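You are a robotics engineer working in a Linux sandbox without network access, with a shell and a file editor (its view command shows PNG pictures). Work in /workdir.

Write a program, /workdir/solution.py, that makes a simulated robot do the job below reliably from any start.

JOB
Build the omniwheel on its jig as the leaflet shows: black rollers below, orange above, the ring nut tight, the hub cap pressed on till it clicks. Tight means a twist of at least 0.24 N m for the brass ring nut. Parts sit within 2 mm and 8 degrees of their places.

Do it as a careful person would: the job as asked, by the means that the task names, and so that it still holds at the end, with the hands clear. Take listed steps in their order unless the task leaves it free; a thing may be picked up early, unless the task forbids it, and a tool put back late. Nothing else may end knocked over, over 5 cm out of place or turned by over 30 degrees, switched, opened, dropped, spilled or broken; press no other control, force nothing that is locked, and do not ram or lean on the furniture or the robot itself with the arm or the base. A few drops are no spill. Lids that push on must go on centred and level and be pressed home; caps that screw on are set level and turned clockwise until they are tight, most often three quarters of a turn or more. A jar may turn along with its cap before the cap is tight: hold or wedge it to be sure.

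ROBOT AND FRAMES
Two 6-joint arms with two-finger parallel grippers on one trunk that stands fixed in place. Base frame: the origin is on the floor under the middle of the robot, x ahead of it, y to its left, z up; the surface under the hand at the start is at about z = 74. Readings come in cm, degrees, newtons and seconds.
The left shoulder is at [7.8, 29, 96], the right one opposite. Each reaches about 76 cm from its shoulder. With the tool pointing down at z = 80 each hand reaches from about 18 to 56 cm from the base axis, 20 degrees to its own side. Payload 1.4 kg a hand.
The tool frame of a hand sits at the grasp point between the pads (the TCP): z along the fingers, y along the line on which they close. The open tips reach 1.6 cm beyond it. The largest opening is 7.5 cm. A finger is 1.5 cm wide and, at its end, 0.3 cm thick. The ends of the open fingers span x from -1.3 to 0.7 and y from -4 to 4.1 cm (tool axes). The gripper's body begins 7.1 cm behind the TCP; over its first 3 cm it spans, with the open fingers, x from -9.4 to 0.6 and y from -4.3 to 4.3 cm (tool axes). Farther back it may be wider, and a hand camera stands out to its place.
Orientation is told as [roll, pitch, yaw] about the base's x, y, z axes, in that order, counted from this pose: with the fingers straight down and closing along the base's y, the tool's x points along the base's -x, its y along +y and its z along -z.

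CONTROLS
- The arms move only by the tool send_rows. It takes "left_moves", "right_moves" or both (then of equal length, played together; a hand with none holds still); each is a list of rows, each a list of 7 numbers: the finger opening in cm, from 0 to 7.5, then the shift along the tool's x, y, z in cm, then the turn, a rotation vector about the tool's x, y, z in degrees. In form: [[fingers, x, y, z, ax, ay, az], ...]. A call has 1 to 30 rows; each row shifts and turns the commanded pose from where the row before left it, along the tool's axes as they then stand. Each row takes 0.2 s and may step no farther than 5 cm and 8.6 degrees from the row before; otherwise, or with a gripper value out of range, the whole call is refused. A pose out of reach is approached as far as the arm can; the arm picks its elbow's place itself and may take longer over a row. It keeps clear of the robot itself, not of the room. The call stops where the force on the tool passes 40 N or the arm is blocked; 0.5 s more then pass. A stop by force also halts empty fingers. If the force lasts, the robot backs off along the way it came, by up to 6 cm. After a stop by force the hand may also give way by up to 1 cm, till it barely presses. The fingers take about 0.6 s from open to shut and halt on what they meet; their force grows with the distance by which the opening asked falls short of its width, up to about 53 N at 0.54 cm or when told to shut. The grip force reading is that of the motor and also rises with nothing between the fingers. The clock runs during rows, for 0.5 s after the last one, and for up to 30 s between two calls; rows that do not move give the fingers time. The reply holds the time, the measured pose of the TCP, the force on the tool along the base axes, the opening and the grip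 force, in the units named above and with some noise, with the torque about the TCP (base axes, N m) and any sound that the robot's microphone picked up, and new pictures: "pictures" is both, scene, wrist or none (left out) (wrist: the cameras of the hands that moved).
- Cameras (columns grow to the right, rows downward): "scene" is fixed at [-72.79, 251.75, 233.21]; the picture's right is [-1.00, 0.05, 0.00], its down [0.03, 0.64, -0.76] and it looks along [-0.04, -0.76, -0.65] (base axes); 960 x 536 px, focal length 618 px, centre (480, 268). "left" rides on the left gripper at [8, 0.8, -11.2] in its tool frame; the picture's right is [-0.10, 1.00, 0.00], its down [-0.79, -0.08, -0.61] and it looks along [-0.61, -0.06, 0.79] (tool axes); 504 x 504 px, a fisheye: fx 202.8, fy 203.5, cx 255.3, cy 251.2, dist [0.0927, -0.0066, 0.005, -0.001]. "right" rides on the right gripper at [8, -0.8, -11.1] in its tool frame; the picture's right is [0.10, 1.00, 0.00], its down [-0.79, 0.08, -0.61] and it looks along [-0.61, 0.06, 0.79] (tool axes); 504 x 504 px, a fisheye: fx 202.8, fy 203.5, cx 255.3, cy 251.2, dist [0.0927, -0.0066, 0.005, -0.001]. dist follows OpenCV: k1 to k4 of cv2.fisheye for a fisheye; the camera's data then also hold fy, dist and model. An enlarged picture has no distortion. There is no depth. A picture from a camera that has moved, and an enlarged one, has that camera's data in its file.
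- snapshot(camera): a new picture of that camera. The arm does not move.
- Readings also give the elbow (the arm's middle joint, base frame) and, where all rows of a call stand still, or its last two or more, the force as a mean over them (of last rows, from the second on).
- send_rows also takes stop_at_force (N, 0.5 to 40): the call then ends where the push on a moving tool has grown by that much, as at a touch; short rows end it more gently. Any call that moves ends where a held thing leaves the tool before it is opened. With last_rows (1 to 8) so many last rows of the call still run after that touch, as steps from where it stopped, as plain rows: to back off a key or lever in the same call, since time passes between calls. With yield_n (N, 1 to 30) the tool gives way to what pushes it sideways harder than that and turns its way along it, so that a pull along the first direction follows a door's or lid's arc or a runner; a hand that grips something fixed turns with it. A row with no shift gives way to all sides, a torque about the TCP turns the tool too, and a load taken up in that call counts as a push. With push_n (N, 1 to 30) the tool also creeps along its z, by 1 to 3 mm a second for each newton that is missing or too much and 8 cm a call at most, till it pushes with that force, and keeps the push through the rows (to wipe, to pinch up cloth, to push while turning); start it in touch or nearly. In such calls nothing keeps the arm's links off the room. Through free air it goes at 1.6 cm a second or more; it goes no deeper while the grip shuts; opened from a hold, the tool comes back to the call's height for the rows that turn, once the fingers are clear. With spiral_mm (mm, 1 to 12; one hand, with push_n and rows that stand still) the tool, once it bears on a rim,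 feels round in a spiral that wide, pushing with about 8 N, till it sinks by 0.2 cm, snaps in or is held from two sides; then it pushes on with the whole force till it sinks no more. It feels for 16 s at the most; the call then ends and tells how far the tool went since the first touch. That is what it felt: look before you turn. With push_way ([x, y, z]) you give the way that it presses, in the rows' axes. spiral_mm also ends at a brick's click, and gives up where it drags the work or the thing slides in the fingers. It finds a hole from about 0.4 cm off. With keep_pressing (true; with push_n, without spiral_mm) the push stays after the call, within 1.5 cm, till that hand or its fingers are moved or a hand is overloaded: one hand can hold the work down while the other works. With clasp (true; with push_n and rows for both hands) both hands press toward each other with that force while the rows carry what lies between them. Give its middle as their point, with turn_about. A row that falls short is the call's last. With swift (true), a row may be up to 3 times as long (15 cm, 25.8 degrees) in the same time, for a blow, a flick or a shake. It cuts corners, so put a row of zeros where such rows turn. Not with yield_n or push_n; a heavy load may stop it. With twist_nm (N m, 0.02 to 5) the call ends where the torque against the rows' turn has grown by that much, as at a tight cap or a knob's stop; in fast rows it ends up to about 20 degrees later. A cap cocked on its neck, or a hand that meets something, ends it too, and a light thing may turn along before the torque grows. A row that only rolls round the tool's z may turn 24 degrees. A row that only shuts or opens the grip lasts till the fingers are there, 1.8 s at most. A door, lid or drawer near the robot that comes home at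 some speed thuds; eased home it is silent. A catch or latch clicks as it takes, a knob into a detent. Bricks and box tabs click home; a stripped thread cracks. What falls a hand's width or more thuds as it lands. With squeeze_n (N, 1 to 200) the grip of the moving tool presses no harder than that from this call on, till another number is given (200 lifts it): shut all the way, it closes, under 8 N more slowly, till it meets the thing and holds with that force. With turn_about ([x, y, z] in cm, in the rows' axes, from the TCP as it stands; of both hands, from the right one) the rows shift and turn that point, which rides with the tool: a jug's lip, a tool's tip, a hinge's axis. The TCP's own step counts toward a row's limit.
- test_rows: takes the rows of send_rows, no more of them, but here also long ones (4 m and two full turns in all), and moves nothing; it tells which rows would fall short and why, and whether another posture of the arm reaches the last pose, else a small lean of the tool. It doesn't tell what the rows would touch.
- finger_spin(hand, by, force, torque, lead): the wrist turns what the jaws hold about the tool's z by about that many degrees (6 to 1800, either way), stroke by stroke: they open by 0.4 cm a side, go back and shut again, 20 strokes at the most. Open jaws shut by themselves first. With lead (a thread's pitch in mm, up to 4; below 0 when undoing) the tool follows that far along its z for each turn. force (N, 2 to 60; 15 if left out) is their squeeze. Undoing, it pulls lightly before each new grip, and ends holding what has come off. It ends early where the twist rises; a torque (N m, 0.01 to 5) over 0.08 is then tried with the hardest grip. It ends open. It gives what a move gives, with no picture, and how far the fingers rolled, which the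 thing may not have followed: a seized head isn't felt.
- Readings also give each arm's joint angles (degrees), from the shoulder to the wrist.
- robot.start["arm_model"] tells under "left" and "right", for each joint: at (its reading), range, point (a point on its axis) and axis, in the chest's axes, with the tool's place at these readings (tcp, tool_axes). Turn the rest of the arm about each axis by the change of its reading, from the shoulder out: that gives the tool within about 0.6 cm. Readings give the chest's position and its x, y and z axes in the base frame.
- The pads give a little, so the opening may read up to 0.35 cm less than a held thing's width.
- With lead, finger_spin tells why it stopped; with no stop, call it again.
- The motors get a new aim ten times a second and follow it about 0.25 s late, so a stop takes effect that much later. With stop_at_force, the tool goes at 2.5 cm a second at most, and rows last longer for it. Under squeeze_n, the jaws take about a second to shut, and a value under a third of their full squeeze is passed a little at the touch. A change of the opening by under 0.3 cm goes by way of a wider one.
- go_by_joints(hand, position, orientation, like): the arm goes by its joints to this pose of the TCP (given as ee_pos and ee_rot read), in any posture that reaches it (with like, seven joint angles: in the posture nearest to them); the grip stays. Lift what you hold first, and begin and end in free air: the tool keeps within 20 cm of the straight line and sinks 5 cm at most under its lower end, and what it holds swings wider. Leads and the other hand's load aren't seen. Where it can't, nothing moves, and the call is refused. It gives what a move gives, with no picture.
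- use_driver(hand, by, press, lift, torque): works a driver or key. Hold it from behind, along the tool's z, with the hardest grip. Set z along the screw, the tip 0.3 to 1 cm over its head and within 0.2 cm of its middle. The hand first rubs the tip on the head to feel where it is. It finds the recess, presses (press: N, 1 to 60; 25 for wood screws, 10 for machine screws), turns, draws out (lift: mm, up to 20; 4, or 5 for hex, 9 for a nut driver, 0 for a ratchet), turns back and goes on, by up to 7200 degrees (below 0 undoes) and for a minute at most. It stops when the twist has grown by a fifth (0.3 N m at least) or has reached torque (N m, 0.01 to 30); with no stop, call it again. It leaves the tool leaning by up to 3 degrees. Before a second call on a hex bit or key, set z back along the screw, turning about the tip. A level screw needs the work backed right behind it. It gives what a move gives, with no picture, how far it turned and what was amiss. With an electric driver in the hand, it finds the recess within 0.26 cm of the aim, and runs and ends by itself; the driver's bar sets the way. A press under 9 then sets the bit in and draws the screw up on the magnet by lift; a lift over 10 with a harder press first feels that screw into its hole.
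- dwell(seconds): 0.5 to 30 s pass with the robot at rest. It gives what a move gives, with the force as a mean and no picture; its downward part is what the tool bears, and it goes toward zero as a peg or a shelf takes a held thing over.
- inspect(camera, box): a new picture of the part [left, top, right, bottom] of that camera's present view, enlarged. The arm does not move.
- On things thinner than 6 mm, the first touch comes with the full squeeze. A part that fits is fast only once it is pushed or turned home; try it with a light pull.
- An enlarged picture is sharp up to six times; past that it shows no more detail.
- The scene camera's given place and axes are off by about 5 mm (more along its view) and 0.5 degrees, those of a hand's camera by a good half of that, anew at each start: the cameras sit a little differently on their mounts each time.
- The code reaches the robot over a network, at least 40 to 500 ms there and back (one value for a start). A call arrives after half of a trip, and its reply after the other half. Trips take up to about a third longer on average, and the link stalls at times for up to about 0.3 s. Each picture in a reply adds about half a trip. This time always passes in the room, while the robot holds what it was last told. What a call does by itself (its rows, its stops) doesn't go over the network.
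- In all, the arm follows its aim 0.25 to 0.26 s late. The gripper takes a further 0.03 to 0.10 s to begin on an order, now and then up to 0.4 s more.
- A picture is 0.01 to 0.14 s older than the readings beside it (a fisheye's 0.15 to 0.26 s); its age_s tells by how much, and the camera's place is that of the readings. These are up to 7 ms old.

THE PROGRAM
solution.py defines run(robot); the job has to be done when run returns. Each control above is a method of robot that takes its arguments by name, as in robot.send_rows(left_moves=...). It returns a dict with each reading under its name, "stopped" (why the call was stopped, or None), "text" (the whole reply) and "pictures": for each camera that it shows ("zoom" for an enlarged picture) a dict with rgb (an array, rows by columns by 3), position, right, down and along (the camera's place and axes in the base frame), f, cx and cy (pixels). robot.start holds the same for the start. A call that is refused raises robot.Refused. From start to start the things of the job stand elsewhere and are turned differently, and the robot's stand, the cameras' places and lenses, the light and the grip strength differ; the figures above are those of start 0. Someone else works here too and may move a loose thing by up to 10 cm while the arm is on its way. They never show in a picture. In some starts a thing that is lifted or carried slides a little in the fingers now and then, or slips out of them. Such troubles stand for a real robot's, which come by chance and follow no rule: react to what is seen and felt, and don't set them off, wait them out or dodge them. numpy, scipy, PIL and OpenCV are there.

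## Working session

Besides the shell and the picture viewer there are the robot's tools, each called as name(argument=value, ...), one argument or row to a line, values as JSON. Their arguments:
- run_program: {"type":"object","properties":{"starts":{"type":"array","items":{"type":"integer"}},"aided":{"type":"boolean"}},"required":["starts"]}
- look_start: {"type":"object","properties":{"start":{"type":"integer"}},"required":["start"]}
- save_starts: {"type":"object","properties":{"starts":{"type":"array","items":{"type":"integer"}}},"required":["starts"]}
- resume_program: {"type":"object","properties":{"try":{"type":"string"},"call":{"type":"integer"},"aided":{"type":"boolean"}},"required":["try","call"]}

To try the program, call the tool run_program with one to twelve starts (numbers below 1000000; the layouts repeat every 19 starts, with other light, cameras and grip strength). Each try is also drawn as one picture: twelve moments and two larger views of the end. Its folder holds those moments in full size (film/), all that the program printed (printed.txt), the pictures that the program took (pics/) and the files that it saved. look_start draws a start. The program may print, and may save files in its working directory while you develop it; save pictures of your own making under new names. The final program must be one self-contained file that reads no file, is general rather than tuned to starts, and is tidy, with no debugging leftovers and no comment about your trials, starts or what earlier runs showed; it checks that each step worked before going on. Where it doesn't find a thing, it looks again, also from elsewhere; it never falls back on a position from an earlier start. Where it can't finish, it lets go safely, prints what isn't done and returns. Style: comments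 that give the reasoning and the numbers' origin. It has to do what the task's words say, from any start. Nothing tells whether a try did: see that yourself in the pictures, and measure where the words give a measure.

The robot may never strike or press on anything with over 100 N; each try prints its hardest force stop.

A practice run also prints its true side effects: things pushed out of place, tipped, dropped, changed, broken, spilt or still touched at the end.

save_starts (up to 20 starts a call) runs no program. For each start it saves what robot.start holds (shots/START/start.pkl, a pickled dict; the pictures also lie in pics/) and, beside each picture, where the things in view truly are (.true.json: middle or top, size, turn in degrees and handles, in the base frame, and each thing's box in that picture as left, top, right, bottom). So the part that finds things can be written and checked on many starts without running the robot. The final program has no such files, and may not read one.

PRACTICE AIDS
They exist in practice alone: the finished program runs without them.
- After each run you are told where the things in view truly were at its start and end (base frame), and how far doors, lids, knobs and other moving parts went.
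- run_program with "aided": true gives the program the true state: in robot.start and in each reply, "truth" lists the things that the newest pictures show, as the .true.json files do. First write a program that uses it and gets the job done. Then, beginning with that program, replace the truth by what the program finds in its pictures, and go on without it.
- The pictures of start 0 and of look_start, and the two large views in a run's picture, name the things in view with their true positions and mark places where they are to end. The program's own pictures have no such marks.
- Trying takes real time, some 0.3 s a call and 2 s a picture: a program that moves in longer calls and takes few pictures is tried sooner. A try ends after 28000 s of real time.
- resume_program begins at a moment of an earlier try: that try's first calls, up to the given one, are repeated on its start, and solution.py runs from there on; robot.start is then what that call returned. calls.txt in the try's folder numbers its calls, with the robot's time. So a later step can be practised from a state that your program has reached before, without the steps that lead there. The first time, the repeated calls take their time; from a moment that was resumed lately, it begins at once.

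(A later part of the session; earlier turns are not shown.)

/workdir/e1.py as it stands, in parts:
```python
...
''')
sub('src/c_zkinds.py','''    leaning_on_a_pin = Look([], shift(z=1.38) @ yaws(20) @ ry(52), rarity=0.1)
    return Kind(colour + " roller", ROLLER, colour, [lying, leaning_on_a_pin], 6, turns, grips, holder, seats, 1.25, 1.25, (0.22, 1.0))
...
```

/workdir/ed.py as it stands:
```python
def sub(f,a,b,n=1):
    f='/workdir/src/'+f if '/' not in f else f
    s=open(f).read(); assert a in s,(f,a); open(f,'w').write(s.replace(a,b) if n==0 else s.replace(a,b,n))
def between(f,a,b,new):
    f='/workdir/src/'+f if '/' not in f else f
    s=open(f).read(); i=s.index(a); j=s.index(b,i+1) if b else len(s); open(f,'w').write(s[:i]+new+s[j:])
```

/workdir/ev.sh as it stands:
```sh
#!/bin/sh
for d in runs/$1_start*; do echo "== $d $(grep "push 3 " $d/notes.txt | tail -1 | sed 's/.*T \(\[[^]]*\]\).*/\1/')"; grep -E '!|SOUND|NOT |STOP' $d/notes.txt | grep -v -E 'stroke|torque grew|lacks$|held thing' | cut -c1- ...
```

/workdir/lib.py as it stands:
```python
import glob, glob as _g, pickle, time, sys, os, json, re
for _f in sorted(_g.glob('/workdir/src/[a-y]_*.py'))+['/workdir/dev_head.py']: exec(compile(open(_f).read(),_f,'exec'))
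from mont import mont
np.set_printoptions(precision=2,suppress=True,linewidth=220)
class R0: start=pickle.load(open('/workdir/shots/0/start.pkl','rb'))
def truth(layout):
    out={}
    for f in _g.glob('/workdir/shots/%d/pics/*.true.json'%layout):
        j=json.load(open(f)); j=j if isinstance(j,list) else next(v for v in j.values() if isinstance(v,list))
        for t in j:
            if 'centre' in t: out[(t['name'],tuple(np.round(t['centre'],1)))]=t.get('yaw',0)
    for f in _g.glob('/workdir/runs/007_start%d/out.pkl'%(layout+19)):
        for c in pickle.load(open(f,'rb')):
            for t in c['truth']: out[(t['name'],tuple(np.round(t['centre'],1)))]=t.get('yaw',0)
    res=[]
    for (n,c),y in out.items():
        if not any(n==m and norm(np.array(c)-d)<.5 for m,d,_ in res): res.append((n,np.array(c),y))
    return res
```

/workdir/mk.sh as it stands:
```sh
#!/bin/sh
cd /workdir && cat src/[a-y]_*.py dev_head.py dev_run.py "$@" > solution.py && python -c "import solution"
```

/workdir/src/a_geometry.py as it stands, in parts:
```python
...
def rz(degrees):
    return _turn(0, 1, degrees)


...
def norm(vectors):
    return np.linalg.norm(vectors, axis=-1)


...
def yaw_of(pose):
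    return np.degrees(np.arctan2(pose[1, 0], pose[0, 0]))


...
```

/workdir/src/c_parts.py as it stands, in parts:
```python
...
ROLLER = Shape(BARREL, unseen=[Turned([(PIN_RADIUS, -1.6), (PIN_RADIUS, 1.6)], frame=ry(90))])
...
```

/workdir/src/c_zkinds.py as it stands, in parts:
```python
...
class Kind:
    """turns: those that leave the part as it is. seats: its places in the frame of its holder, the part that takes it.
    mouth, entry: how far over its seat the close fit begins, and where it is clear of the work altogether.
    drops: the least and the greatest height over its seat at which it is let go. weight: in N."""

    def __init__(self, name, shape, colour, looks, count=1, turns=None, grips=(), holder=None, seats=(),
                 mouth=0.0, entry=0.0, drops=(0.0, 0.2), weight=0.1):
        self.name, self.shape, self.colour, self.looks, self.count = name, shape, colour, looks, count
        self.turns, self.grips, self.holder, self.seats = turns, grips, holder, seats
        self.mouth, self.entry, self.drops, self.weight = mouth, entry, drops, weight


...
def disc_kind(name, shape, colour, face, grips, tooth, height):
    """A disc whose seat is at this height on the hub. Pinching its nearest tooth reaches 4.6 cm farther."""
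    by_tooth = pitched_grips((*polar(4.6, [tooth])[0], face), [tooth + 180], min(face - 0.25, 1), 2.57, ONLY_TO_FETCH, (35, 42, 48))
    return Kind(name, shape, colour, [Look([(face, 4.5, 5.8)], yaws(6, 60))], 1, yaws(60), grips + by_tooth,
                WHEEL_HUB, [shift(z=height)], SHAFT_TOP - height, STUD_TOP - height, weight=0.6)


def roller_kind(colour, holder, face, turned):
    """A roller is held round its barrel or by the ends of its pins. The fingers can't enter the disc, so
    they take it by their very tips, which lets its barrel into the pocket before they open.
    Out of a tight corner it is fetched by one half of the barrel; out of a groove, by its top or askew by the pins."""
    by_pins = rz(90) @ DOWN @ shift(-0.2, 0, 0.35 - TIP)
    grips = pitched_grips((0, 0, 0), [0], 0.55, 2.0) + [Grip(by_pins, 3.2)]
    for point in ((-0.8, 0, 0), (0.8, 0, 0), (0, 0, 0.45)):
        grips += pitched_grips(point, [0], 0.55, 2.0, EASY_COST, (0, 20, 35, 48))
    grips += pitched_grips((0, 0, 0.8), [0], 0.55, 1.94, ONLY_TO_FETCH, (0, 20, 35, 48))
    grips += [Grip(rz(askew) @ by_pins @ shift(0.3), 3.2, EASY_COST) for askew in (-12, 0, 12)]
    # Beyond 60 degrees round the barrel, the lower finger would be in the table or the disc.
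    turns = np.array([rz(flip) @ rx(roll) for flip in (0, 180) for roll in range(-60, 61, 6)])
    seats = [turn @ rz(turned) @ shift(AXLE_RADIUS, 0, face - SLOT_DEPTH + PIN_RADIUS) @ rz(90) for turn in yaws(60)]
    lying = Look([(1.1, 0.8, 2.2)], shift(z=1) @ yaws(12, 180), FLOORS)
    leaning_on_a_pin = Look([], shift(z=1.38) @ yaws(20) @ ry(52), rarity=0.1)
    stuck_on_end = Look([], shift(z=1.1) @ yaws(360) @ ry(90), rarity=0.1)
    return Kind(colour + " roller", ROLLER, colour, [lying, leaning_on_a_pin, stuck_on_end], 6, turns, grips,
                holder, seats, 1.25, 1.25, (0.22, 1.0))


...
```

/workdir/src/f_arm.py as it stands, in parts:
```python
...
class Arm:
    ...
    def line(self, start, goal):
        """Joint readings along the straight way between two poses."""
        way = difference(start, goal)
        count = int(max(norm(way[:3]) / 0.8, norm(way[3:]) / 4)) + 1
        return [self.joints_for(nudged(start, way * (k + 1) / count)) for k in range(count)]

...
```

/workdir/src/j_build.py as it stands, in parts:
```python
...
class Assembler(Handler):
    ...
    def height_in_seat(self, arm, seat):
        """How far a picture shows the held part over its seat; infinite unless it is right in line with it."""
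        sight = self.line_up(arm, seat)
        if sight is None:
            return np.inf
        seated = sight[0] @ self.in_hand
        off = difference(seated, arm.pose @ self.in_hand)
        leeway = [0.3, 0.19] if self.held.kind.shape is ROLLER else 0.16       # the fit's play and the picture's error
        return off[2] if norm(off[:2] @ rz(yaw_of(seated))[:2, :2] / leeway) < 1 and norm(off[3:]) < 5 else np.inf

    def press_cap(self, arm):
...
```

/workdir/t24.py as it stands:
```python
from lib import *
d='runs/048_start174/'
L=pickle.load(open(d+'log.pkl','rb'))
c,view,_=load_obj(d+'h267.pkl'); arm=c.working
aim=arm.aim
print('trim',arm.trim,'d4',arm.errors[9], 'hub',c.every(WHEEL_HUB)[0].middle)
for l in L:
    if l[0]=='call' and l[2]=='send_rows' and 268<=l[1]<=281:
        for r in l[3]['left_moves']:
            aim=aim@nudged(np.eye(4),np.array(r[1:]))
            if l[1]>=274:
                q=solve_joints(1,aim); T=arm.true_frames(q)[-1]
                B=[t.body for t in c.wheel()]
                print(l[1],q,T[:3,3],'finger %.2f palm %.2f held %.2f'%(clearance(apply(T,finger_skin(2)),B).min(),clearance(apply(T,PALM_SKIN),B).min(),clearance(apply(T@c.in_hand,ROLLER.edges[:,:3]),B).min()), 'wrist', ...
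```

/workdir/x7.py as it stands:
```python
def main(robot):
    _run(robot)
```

View /workdir/m.jpg

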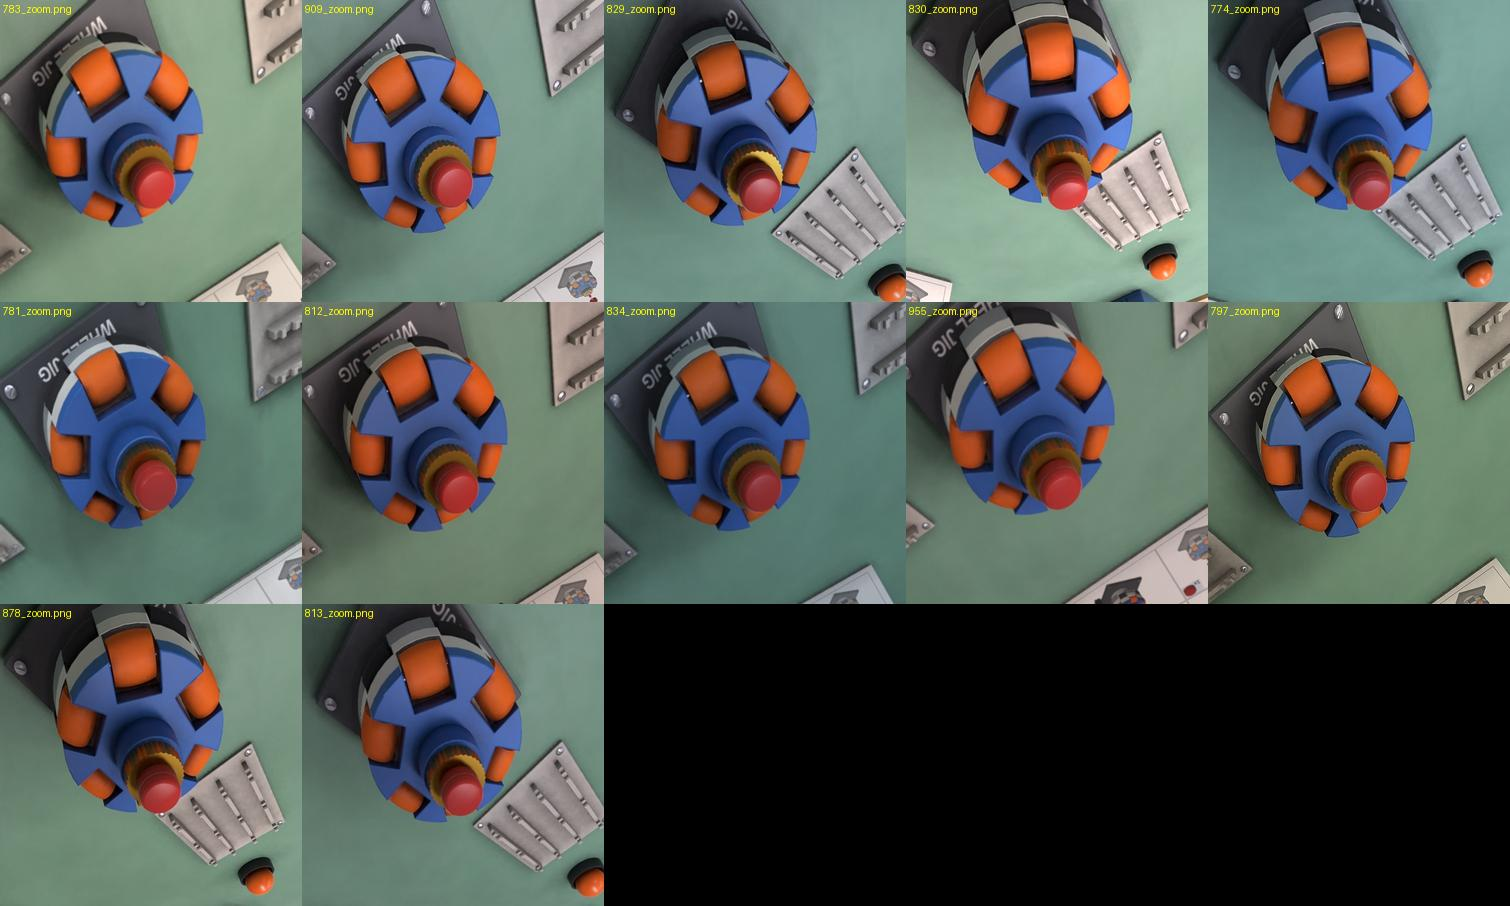

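```bash
cd /workdir && sed -i '/t24.py/d' ev.sh; cat ev.sh; n(){ echo "== $1"; awk -F'[][ ]' -v a=$2 -v b=$3 '$2>=a && $2<=b' runs/049_start$1/notes.txt | grep -v "refine\|sits\|INSTALLED" | cut -c1-170; }; n 181 470 484; n 183 163 177; n 186 180 195; n 178 250 264; n 177 284 296
```

```text
#!/bin/sh
== 181
[471 762] PLAN orange roller [ 57.73 -11.75  75.21] right w 3.2 open 4.7 drop 0.9 p24/r-0 p36/r0 seat 0 [2.21 3.33 6.32] 3.0s
[473 765]  measure orange roller right [ 57.73 -11.75  74.21] [ 57.61 -11.99  75.02] tilt 0.08 sup 0.49 col 0.96
[474 768]     glide [-0.06 -0.32 -1.33] err [-0.17  0.08 -0.29] rot 0.23 F [ 5.9  1.2 -1.7] Tz 0.03
[475 769]     glide [ 0.17 -0.08  0.29] err [-0.18  0.   -0.29] rot 0.29 F [1.  0.2 0.5] Tz -0.01
[476 770]     glide [ 0.18 -0.    0.29] err [-0.24 -0.03 -0.31] rot 0.29 F [-2.1  0.1 -1.4] Tz -0.06
[477 772]     glide [0.24 0.03 0.31] err [0.06 0.02 0.17] rot 0.26 F [ 7.7  1.4 -0.4] Tz -0.05
[478 773]     glide [-0.06 -0.02 -0.17] err [0.02 0.02 0.12] rot 0.25 F [ 8.7  2.8 -0.3] Tz 0.03
[479 775]     glide [-0.02 -0.02 -1.82] err [-0.01  0.02  0.09] rot 0.28 F [ 6.5  1.4 -1.6] Tz 0.07
[480 778]    fingers 0 -> 3.06 16.5
[482 782]   work True sup [0.46 0.5  0.44 0.44 0.43] off [-0.14 -0.05  0.31 -0.01  0.04  0.18]
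[482 782]   held True sup 0.6 off [-0.41  0.   -0.14 -0.77 -0.02 -0.05] gap 3.06
[482 782]   LINE at [-0.17  0.04  2.1 ] [ 0.28 -0.61  0.52] drop None
[483 785]     glide [-0.14  0.13 -0.55] err [-0.06 -0.09 -0.06] rot 0.14 F [-6.9 -6.7 -0.2] Tz 0.0
[484 785]   work True sup [0.43 0.43 0.45 0.45 0.45] off [-0.12 -0.09  0.43  0.08 -0.05  0.2 ]
[484 785]   held True sup 0.55 off [-0.02  0.    0.02 -0.65 -0.1  -0.43] gap 3.06
[484 785]   LINE at [0.07 0.11 1.38] [-0.1  -0.3   0.87] drop None
[484 785] !NOT INSERTED
== 183
[163 238]   work True sup [0.58 0.58 0.67 0.67 0.65] off [-0.29 -0.03  0.33  0.23 -0.17  2.66]
[163 238]   held True sup 0.5 off [-0.01  0.    0.01 -0.05  0.04  0.04] gap 5.65
[163 238]   LINE at [ 0.05 -0.01  5.2 ] [-0.19 -0.17  0.67] drop 0.0
[164 241]     glide [-0.04 -0.01 -0.99] err [ 0.04 -0.06  0.19] rot 0.2 F [ 0.   1.3 -1.6] Tz -0.02
[165 244]     glide [-0.04  0.06 -1.49] err [ 0.04 -0.05  0.22] rot 0.3 F [ 1.7 -1.3 -1.4] Tz 0.0
[166 246]     glide [-0.04  0.05 -1.52] err [ 0.06 -0.05  0.09] rot 0.37 F [ 0.2  0.5 -1.4] Tz 0.01
[167 249]     glide [-0.06  0.05 -1.69] err [ 0.09 -0.06  0.14] rot 0.49 F [ 4.3 -2.8 -1.8] Tz -0.01
[167 249]   lowered True 0.14 wiggles 0
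[168 249]   work True sup [0.42 0.42 0.35 0.43 0.54] off [ 0.02 -0.05  0.05  0.48  0.91  4.66]
[168 249]   held True sup 0.48 off [ 0.01 -0.   -0.01  0.04  0.01 -0.01] gap 5.65
[168 249]   LINE at [-0.19  0.07  0.42] [-1.13 -1.1  -1.96] drop 0.0
[168 249]   HEIGHT inf
[169 253]     glide [-0.09  0.04  5.17] err [-0.02 -0.06 -0.  ] rot 0.16 F [-0.2  0.2 -0.4] Tz -0.01
[170 253]   work True sup [0.59 0.59 0.64 0.65 0.64] off [-0.27 -0.13  0.19  0.05 -0.24  2.15]
[170 253]   held True sup 0.49 off [-0.01  0.    0.01 -0.03 -0.02  0.  ] gap 5.65
[170 253]   LINE at [0.01 0.08 5.48] [ 0.14 -0.13  0.45] drop 0.0
[171 255]     glide [ 0.03 -0.06 -0.18] err [ 0.13 -0.1   0.2 ] rot 0.32 F [0.1 0.8 0.4] Tz 0.01
[172 256]     glide [-0.13  0.1  -0.2 ] err [ 0.04 -0.03  0.1 ] rot 0.19 F [-1.4  1.2 -1. ] Tz 0.01
[173 258]     glide [-0.04  0.03 -1.2 ] err [0.15 0.03 0.33] rot 0.61 F [ 0.2  0.3 -1.6] Tz 0.0
[174 261]     glide [-0.15 -0.03 -1.63] err [0.06 0.04 0.13] rot 0.33 F [ 0.3 -0.9 -2.4] Tz 0.06
[175 263]     glide [-0.06 -0.04 -1.43] err [0.12 0.05 0.08] rot 0.22 F [-1.9  1.6  0.1] Tz 0.01
[176 266]     glide [-0.12 -0.05 -1.68] err [0.07 0.1  0.07] rot 0.32 F [ 2.2 -1.3 -3.2] Tz 0.04
[176 266]   lowered True 0.07 wiggles 0
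[177 266]   work True sup [0.46 0.45 0.47 0.46 0.58] off [ 0.02 -0.01  0.07  0.39  0.18  4.08]
[177 266]   held True sup 0.47 off [ 0.   -0.   -0.01 -0.01 -0.05  0.  ] gap 5.65
[177 266]   LINE at [-0.21  0.08  0.22] [-0.75 -0.59 -1.86] drop 0.0
[177 266]   HEIGHT inf
[177 266] !NOT INSERTED
== 186
[180 267]   work True sup [0.51 0.5  0.51 0.56 0.57] off [-0.14  0.2   0.17  0.44 -0.59  4.52]
[180 267]   held True sup 0.51 off [ 0.    0.01 -0.01 -0.02 -0.05 -0.04] gap 5.63
[180 267]   LINE at [-0.23  0.1   0.03] [ 0.01  0.44 -1.91] drop 0.0
[180 267]   HEIGHT inf
[181 271]     glide [-0.09 -0.03  5.31] err [-0.01  0.04  0.07] rot 0.21 F [-2.6  2.5 -1. ] Tz -0.03
[182 271]   work True sup [0.61 0.61 0.64 0.65 0.64] off [-0.38  0.09  0.26 -0.02 -0.25  2.57]
[182 271]   held True sup 0.54 off [-0.   -0.01  0.01  0.02  0.04  0.04] gap 5.63
[182 271]   LINE at [-0.05  0.15  5.36] [ 0.41  0.02 -0.2 ] drop 0.0
[183 273]     glide [ 0.11 -0.09 -0.06] err [ 0.   -0.03  0.06] rot 0.15 F [ 0.  -0.3 -2. ] Tz -0.01
[184 275]     glide [-0.    0.03 -1.16] err [ 0.04  0.02 -0.05] rot 0.26 F [ 0.   0.8 -1.3] Tz 0.0
[185 278]     glide [-0.04 -0.02 -1.25] err [ 0.08 -0.03  0.04] rot 0.09 F [ 0.1  0.8 -1.1] Tz 0.02
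[186 280]     glide [-0.08  0.03 -1.34] err [ 0.05  0.   -0.02] rot 0.18 F [ 3.8 -2.2 -2.1] Tz 0.04
[187 283]     glide [-0.05 -0.   -1.58] err [0.04 0.06 0.11] rot 0.32 F [ 3.4 -3.1 -2.8] Tz 0.01
[187 283]   lowered True 0.11 wiggles 0
[188 283]   work True sup [0.49 0.48 0.5  0.49 0.52] off [-0.05  0.19  0.42  0.13 -0.94  4.35]
[188 283]   held True sup 0.53 off [ 0.01  0.01 -0.01 -0.11 -0.   -0.03] gap 5.63
[188 283]   LINE at [-0.27  0.14 -0.04] [ 0.18  0.42 -1.58] drop 0.0
[188 283]   HEIGHT inf
[189 287]     glide [-0.04 -0.08  5.18] err [0.03 0.03 0.09] rot 0.2 F [-1.   0.8 -1.2] Tz 0.0
[190 287]   work True sup [0.61 0.6  0.63 0.64 0.65] off [-0.34  0.1   0.2   0.03 -0.24  3.24]
[190 287]   held True sup 0.53 off [-0.   -0.01  0.01  0.17 -0.    0.07] gap 5.63
[190 287]   LINE at [-0.01  0.04  5.43] [ 0.02 -0.12 -0.73] drop 0.0
[191 290]     glide [ 0.04 -0.03 -1.23] err [ 0.06  0.07 -0.09] rot 0.36 F [ 1.2  0.1 -1.8] Tz -0.01
[192 293]     glide [-0.06 -0.07 -1.21] err [0.08 0.09 0.1 ] rot 0.28 F [ 0.2  0.1 -0.2] Tz -0.02
[193 295]     glide [-0.08 -0.09 -1.4 ] err [0.06 0.08 0.08] rot 0.36 F [ 0.8 -0.3 -0.5] Tz 0.02
[194 298]     glide [-0.06 -0.08 -1.68] err [ 0.05  0.03 -0.01] rot 0.15 F [-1.7  1.6 -0.3] Tz 0.01
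[194 298]   lowered True -0.01 wiggles 0
[195 298]   work True sup [0.46 0.47 0.52 0.54 0.58] off [-0.11  0.23  0.13  0.5  -0.5   5.08]
[195 298]   held True sup 0.51 off [ 0.01  0.01 -0.01 -0.13  0.01 -0.06] gap 5.63
[195 298]   LINE at [-0.2   0.06  0.06] [-0.11  0.36 -1.53] drop 0.0
[195 298]   HEIGHT inf
[195 298] !NOT INSERTED
== 178
[250 373]   work True sup [0.57 0.57 0.6  0.6  0.6 ] off [ 0.   -0.16  0.17 -0.   -0.25 -0.84]
[250 373]   work True sup [0.56 0.56 0.56 0.55 0.56] off [-0.22 -0.03  0.1   0.2   0.08 -0.54]
[252 377] PLAN black roller [62.2   1.58 75.03] right w 3.2 open 4.7 drop 0.9 p48/r0 p60/r0 seat 0 [3.48 1.97 4.17] 1.1s
[255 381]     glide [ 0.03 -0.33 -1.43] err [-0.05  0.05  0.05] rot 0.37 F [1.6 1.7 0. ] Tz 0.03
[256 384]     glide [ 0.05 -0.05 -1.75] err [-0.07  0.01 -0.19] rot 0.17 F [-2.8 -1.1  0.2] Tz 0.01
[257 386]     glide [ 0.07 -0.01  0.19] err [-0.04  0.04 -0.01] rot 0.12 F [ 5.1  1.6 -0.4] Tz 0.02
[258 388]    fingers 0 -> 3.06 16.9
[260 391]   work True sup [0.49 0.49 0.54 0.54 0.54] off [-0.17 -0.01  0.01  0.36  0.16  0.26]
[260 391]   held False sup 0.0 off [0. 0. 0. 0. 0. 0.] gap 3.06
[260 391] !lineup none
[262 394]   work True sup [0.53 0.53 0.51 0.51 0.51] off [-0.23  0.03 -0.03  0.44  0.29  0.34]
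[262 394]   held True sup 0.46 off [-0.35  0.02 -0.21  0.01 -0.01  0.55] gap 3.06
[262 394]   LINE at [-0.18 -0.17  6.3 ] [-0.53 -0.21 -0.47] drop None
[263 398]     glide [-0.23  0.07 -4.74] err [-0.04  0.02  0.01] rot 0.09 F [0.8 0.6 1.3] Tz 0.08
[264 398]   work True sup [0.55 0.52 0.55 0.55 0.55] off [-0.1   0.09  0.15  0.81 -0.34  0.24]
[264 398]   held False sup 0.0 off [0. 0. 0. 0. 0. 0.] gap 3.06
[264 398]   LINE at [0.09 0.25 1.33] [ 0.72 -0.11  0.13] drop None
[264 398] !NOT INSERTED
== 177
[284 439]   work True sup [0.54 0.54 0.6  0.6  0.6 ] off [-0.15 -0.04  0.15  0.06 -0.3  -1.58]
[284 439]   work True sup [0.56 0.56 0.59 0.6  0.59] off [-0.09 -0.01  0.21 -0.42 -0.15 -1.6 ]
[286 444] PLAN black roller [28.04 13.97 75.07] left w 3.2 open 4.7 drop 0.9 p-6/r-1 p60/r0 seat 5 [ 3.29 -2.28  4.17] 0.4s
[289 448]     glide [-0.31  0.22 -1.08] err [ 0.    0.11 -0.03] rot 0.53 F [ 0.5  0.7 -1.6] Tz 0.03
[290 451]     glide [-0.   -0.11 -1.67] err [-0.06  0.14 -0.17] rot 0.44 F [ 2.5 -2.8 -1.1] Tz 0.06
[291 452]     glide [ 0.06 -0.14  0.17] err [ 0.05 -0.01 -0.01] rot 0.22 F [ 0.8 -0.4  0.4] Tz 0.01
[292 454]    fingers 0 -> 3.07 16.3
[294 459]   work True sup [0.52 0.58 0.54 0.54 0.54] off [-0.26  0.1   0.1  -0.12 -0.26  0.01]
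[294 459]   held False sup 0.0 off [0. 0. 0. 0. 0. 0.] gap 3.07
[294 459] !lineup none
[296 463]   work True sup [0.58 0.57 0.53 0.53 0.53] off [-0.18  0.1   0.09 -0.07  0.04 -0.17]
[296 463]   held False sup 0.34 off [0. 0. 0. 0. 0. 0.] gap 3.07
[296 463] !lineup none
[296 463] !NOT INSERTED
```

```bash
cd /workdir && cat > ev.sh <<'E'
#!/bin/sh
for d in runs/$1_start*; do echo "== $d"; grep -h '!\|SOUND\|NOT SEATED\|STOPPED\|Traceback' $d/notes.txt | grep -v 'stroke\|twist\|torque' | cut -c1-70 | tr -s ' ' | tr '\n' ';'; echo; done
E
cat > t29.py <<'E'
import glob,re,sys
from collections import defaultdict
R=defaultdict(list)
for f in sorted(sum([glob.glob('runs/%s_start*/notes.txt'%a) for a in sys.argv[1:]],[])):
    kind=None; seq=[]; line=None
    def flush():
        if seq: R[kind].append((f.split('/')[1],n,list(seq)))
        seq.clear()
    for l in open(f):
        m=re.search(r'PLAN ([a-z ]+) \[',l)
        if m: flush(); kind=m.group(1); n=l.split()[0]
        if 'LINE at' in l: line=[float(x) for g in re.findall(r'\[([^\]]*)\]',l)[1:3] for x in g.split()]
        if 'lowered False' in l: seq.append('F'+l.split()[4])
        if 'HEIGHT' in l: seq.append('%s(%.2f,%.2f,%.2f r%.0f)'%('X' if 'inf' in l else 'ok',*line[:3],sum(x*x for x in line[3:])**.5))
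    flush()
for k,v in R.items():
    print(k,len(v))
    for d,n,s in v:
        if len(s)>1: print('   ',d,n,*s)
E
python t29.py 042 047 048 049
```

```text
hub 48
    042_start157 [114 X(-0.36,-0.23,-0.08 r5) F0.43 ok(-0.11,-0.08,0.18 r1)
    047_start159 [81 F0.39 ok(-0.04,0.03,0.24 r0)
    048_start176 [111 F0.4 F0.35 ok(-0.05,0.01,0.19 r1)
    049_start181 [86 X(-0.15,-0.11,0.25 r1) ok(-0.09,-0.10,0.13 r1)
    049_start183 [79 ok(-0.06,0.04,0.33 r0) ok(-0.04,0.04,0.26 r0)
    049_start185 [87 X(0.16,0.06,0.23 r0) ok(-0.04,-0.06,0.23 r1)
grey disc 50
    042_start155 [143 X(-0.19,0.13,0.06 r2) ok(-0.12,0.02,0.02 r2)
    048_start1000 [101 ok(-0.15,0.01,0.32 r3) ok(-0.11,0.02,0.09 r2)
    048_start167 [118 X(-0.19,0.08,0.03 r3) X(-0.17,0.06,0.02 r2) ok(-0.14,0.05,0.10 r2)
    048_start174 [137 X(-0.23,0.13,0.02 r1) ok(-0.12,0.07,0.12 r1)
    048_start176 [175 ok(0.02,-0.07,0.31 r3) ok(0.05,-0.08,0.29 r3)
    048_start400003 [113 X(-0.16,-0.00,0.04 r3) ok(-0.08,-0.04,0.03 r3)
    049_start183 [109 X(-0.22,0.07,0.27 r2) X(-0.23,0.08,0.21 r2) X(-0.22,0.08,0.27 r2) X(-0.25,0.12,0.03 r1) X(-0.19,0.07,0.42 r3) X(-0.21,0.08,0.22 r2)
    049_start186 [124 X(-0.24,0.13,0.06 r2) X(-0.23,0.06,0.03 r2) X(-0.21,0.07,-0.01 r2) X(-0.23,0.10,0.03 r2) X(-0.27,0.14,-0.04 r2) X(-0.20,0.06,0.06 r2)
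black roller 285
    042_start147 [262 X(0.01,0.19,0.93 r1) ok(0.01,0.01,0.75 r0)
    042_start148 [145 F0.72 F0.79 F0.76 ok(0.05,-0.07,0.27 r0)
    042_start148 [225 F0.85 F0.91 F1.0 ok(-0.05,-0.07,0.30 r1)
    042_start149 [262 F0.96 ok(0.01,-0.03,0.55 r1)
    042_start150 [234 F0.77 ok(0.12,0.03,0.37 r0)
    042_start151 [208 F1.06 ok(-0.10,-0.01,0.22 r0)
    042_start153 [216 ok(-0.06,-0.09,0.64 r1) ok(0.03,-0.07,0.28 r1)
    042_start153 [249 X(-0.25,-0.05,1.69 r4) ok(-0.08,-0.04,0.41 r4)
    042_start153 [313 F0.89 ok(-0.01,0.00,0.41 r2)
    042_start153 [376 F0.9 ok(0.13,-0.09,0.47 r0)
    042_start154 [190 F0.7 ok(0.00,0.02,0.17 r0)
    042_start165 [220 F1.31 ok(-0.01,0.02,0.30 r0)
    042_start165 [312 F0.89 ok(-0.06,0.08,0.36 r0)
    047_start158 [312 F1.01 ok(0.04,-0.05,0.66 r0)
    047_start160 [205 F0.75 ok(0.05,-0.04,0.47 r0)
    047_start161 [268 F1.04 ok(0.07,0.07,0.32 r0)
    047_start164 [151 X(0.31,-0.13,0.30 r6) ok(0.15,-0.09,0.30 r1)
    047_start168 [237 F0.83 F0.88 F0.95 ok(0.04,-0.01,0.25 r0)
    047_start169 [206 F0.84 F0.84 F0.84 ok(-0.14,0.07,0.39 r0)
    047_start170 [265 X(-0.07,0.02,1.67 r0) ok(-0.07,0.01,1.10 r1)
    047_start175 [157 F0.86 ok(0.00,-0.00,0.23 r0)
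    048_start1000 [179 F0.84 ok(0.04,-0.05,0.40 r1)
    048_start167 [264 F1.08 F0.96 ok(0.02,-0.04,0.48 r0)
    048_start171 [239 F0.81 ok(-0.12,-0.04,0.27 r1)
    048_start173 [194 F0.74 ok(0.11,0.05,0.07 r1)
    048_start173 [250 F1.01 ok(0.01,-0.01,0.23 r1)
    048_start184 [198 X(0.04,-0.10,1.51 r0) ok(-0.03,0.01,0.49 r0)
    048_start184 [230 X(0.07,0.27,1.09 r4) ok(0.02,0.02,1.12 r0)
    048_start184 [325 X(0.11,-0.32,0.94 r1) ok(-0.01,0.12,0.95 r3)
    048_start2001 [164 F0.89 ok(0.07,-0.00,0.18 r1)
    048_start2001 [331 F0.9 ok(0.10,-0.10,0.32 r1)
    048_start30002 [256 F0.89 F0.99 ok(0.05,-0.01,0.44 r1)
    048_start400003 [167 F0.8 ok(-0.07,-0.01,0.31 r1)
    048_start400003 [216 F1.0 F0.92 F0.96 ok(-0.07,-0.01,0.32 r0)
    049_start174 [216 F0.8 F0.86 ok(-0.01,0.03,0.23 r0)
    049_start177 [169 F0.92 ok(-0.06,0.04,0.22 r1)
    049_start177 [252 F0.79 F0.81 ok(0.09,0.04,0.20 r0)
    049_start180 [210 F0.85 ok(-0.10,-0.05,0.22 r0)
    049_start182 [292 F0.87 ok(0.00,-0.05,0.43 r1)
    049_start183 [240 X(0.36,-0.03,0.51 r4) X(0.18,-0.17,0.40 r2) ok(0.16,-0.02,0.19 r0)
    049_start183 [295 ok(-0.07,0.07,0.69 r0) ok(-0.02,0.03,0.40 r1)
    049_start183 [336 ok(-0.01,-0.01,0.73 r0) ok(0.02,-0.07,0.59 r1)
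    049_start183 [387 X(-0.01,-0.09,1.45 r0) ok(-0.02,0.07,0.90 r0)
    049_start186 [235 F0.74 ok(0.12,-0.11,0.31 r0)
    049_start186 [309 F1.02 F1.07 F0.98 ok(0.02,-0.04,0.22 r0)
white disc 46
    042_start156 [353 ok(0.00,0.02,0.47 r1) ok(0.01,-0.07,0.01 r1)
orange roller 283
    042_start148 [464 F1.06 ok(-0.05,-0.07,0.61 r0)
    042_start148 [499 F1.07 ok(-0.08,-0.05,0.57 r1)
    042_start148 [616 F1.2 ok(-0.11,-0.06,0.98 r1)
    042_start150 [363 F0.97 ok(0.04,0.01,0.76 r0) F1.04 ok(-0.03,-0.08,0.29 r0)
    042_start151 [444 F1.07 ok(-0.04,-0.01,0.75 r0)
    042_start152 [408 X(-0.00,-0.23,0.55 r1) ok(0.01,-0.18,0.49 r1)
    042_start152 [471 F1.1 ok(-0.12,-0.01,0.49 r0)
    042_start152 [567 F0.96 ok(0.03,0.08,0.29 r1)
    042_start155 [413 F1.05 F1.11 F1.03 ok(0.01,-0.17,0.40 r0)
    042_start157 [426 F0.92 F1.01 ok(-0.08,-0.07,0.71 r0) ok(0.06,-0.06,0.32 r0)
    042_start165 [432 ok(-0.03,-0.04,0.62 r0) ok(-0.01,-0.05,0.33 r0)
    042_start165 [460 X(0.12,-0.18,0.99 r2) X(-0.10,0.55,0.96 r4) ok(0.13,0.17,1.11 r2)
    047_start158 [458 F1.04 ok(0.02,-0.03,0.31 r0)
    047_start158 [492 F0.92 ok(-0.05,0.02,0.40 r0)
    047_start159 [456 X(-0.06,-0.20,0.40 r1) F0.88 F1.0 ok(0.01,-0.15,0.42 r0)
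    047_start159 [508 X(-0.16,-0.16,0.43 r1) ok(-0.09,0.12,0.50 r1)
    047_start160 [357 F0.91 ok(-0.06,-0.02,0.35 r1)
    047_start161 [425 F0.97 ok(-0.06,-0.12,0.34 r1)
    047_start162 [384 F0.96 ok(-0.06,-0.05,0.37 r1)
    047_start162 [443 X(-0.08,0.24,0.79 r3) ok(0.11,-0.04,1.05 r0)
    047_start166 [372 F1.04 ok(-0.00,-0.06,0.40 r0)
    047_start166 [483 X(-0.11,0.23,0.95 r2) ok(0.09,0.14,1.08 r1)
    047_start169 [399 F0.91 ok(0.01,-0.13,0.46 r0)
    047_start169 [455 F0.95 F0.97 ok(0.17,-0.01,0.29 r0)
    047_start175 [372 F0.99 ok(-0.02,-0.10,0.33 r1)
    047_start175 [422 F0.84 ok(0.10,-0.05,0.45 r1)
    048_start167 [464 F1.01 ok(-0.08,-0.08,0.38 r1)
    048_start173 [398 F0.92 F0.95 F0.95 ok(0.02,-0.06,0.26 r1)
    048_start30002 [470 F1.14 F1.01 F1.1 ok(0.13,0.07,0.54 r1)
    048_start77777 [352 F0.95 ok(-0.04,-0.15,0.38 r1)
    048_start77777 [427 ok(-0.09,0.03,0.62 r1) ok(0.08,0.00,0.47 r1)
    048_start77777 [467 X(-0.01,-0.26,0.46 r2) X(0.01,0.21,1.03 r3) X(0.07,-0.25,0.98 r4) X(-0.11,0.53,0.87 r2) X(0.29,0.64,1.17 r2) X(-0.26,-0.18,1.20 r1)
    049_start171 [461 X(0.03,0.19,1.18 r1) ok(-0.04,-0.12,1.56 r1) ok(0.06,0.07,1.27 r3)
    049_start174 [504 F1.09 ok(-0.05,-0.10,0.34 r1)
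    049_start177 [499 F1.16 ok(0.15,0.00,0.56 r1)
    049_start178 [477 F1.07 ok(-0.11,-0.06,0.48 r1)
    049_start178 [506 X(0.10,0.41,1.34 r2) ok(-0.01,-0.00,1.22 r1)
    049_start180 [377 X(0.12,-0.18,1.09 r0) ok(-0.03,-0.02,1.02 r0)
    049_start186 [500 F1.0 ok(-0.12,-0.08,0.53 r0)
    049_start187 [372 X(-0.04,0.20,0.95 r1) X(-0.07,0.15,1.57 r1) ok(-0.08,-0.04,0.79 r2)
blue disc 46
    042_start147 [524 F1.11 ok(0.03,0.07,0.15 r0)
    047_start159 [600 ok(0.02,0.01,0.31 r0) ok(0.03,0.04,0.15 r1)
    047_start162 [539 F1.12 F1.11 F1.12 F1.19 F1.19 ok(0.01,0.02,0.00 r1)
    047_start175 [505 F0.47 ok(-0.00,-0.01,0.08 r0)
    049_start180 [512 F1.12 ok(-0.01,0.01,0.13 r0)
ring nut 46
hub cap 46
    042_start149 [745 ok(-0.11,-0.02,0.51 r1) ok(0.06,0.02,0.06 r1)
    049_start179 [678 ok(-0.03,0.15,0.48 r1) ok(0.05,-0.02,0.16 r0)
```

```bash
cd /workdir && python - <<'E'
from ed import *
sub('src/j_build.py','''        leeway = [0.3, 0.19] if self.held.kind.shape is ROLLER else 0.16       # the fit's play and the picture's error
        return off[2] if norm(off[:2] @ rz(yaw_of(seated))[:2, :2] / leeway) < 1 and norm(off[3:]) < 5 else np.inf
''','''        aside = off[:2] @ rz(yaw_of(seated))[:2, :2]
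        return off[2] if norm(aside / self.held.kind.leeway) < 1 and norm(off[3:]) < 5 else np.inf
''')
sub('src/c_zkinds.py','''    drops: the least and the greatest height over its seat at which it is let go. weight: in N."""
''','''    drops: the least and the greatest height over its seat at which it is let go. weight: in N.
    leeway: how far aside, along its x and y, it may seem in its seat, by the fit's play and the picture's error."""
''')
sub('src/c_zkinds.py','''drops=(0.0, 0.2), weight=0.1):''','''drops=(0.0, 0.2), weight=0.1, leeway=(0.16, 0.16)):''')
sub('src/c_zkinds.py','''self.drops, self.weight = mouth, entry, drops, weight''','''self.drops, self.weight, self.leeway = mouth, entry, drops, weight, leeway''')
sub('src/c_zkinds.py','''STUD_TOP - height, weight=0.6)''','''STUD_TOP - height, weight=0.6, leeway=(0.35, 0.35))''')
sub('src/c_zkinds.py','''holder, seats, 1.25, 1.25, (0.22, 1.0))''','''holder, seats, 1.25, 1.25, (0.22, 1.0), leeway=(0.3, 0.19))''')
E
./mk.sh x7.py && cp -r src old/src_050; python -c "print([(s,s%19) for s in range(188,215)])"; du -sh runs; df -h . | tail -1
```

```text
[(188, 17), (189, 18), (190, 0), (191, 1), (192, 2), (193, 3), (194, 4), (195, 5), (196, 6), (197, 7), (198, 8), (199, 9), (200, 10), (201, 11), (202, 12), (203, 13), (204, 14), (205, 15), (206, 16), (207, 17), (208, 18), (209, 0), (210, 1), (211, 2), (212, 3), (213, 4), (214, 5)]
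24G	runs
/dev/vda        252G   26G   56G  32% /
```

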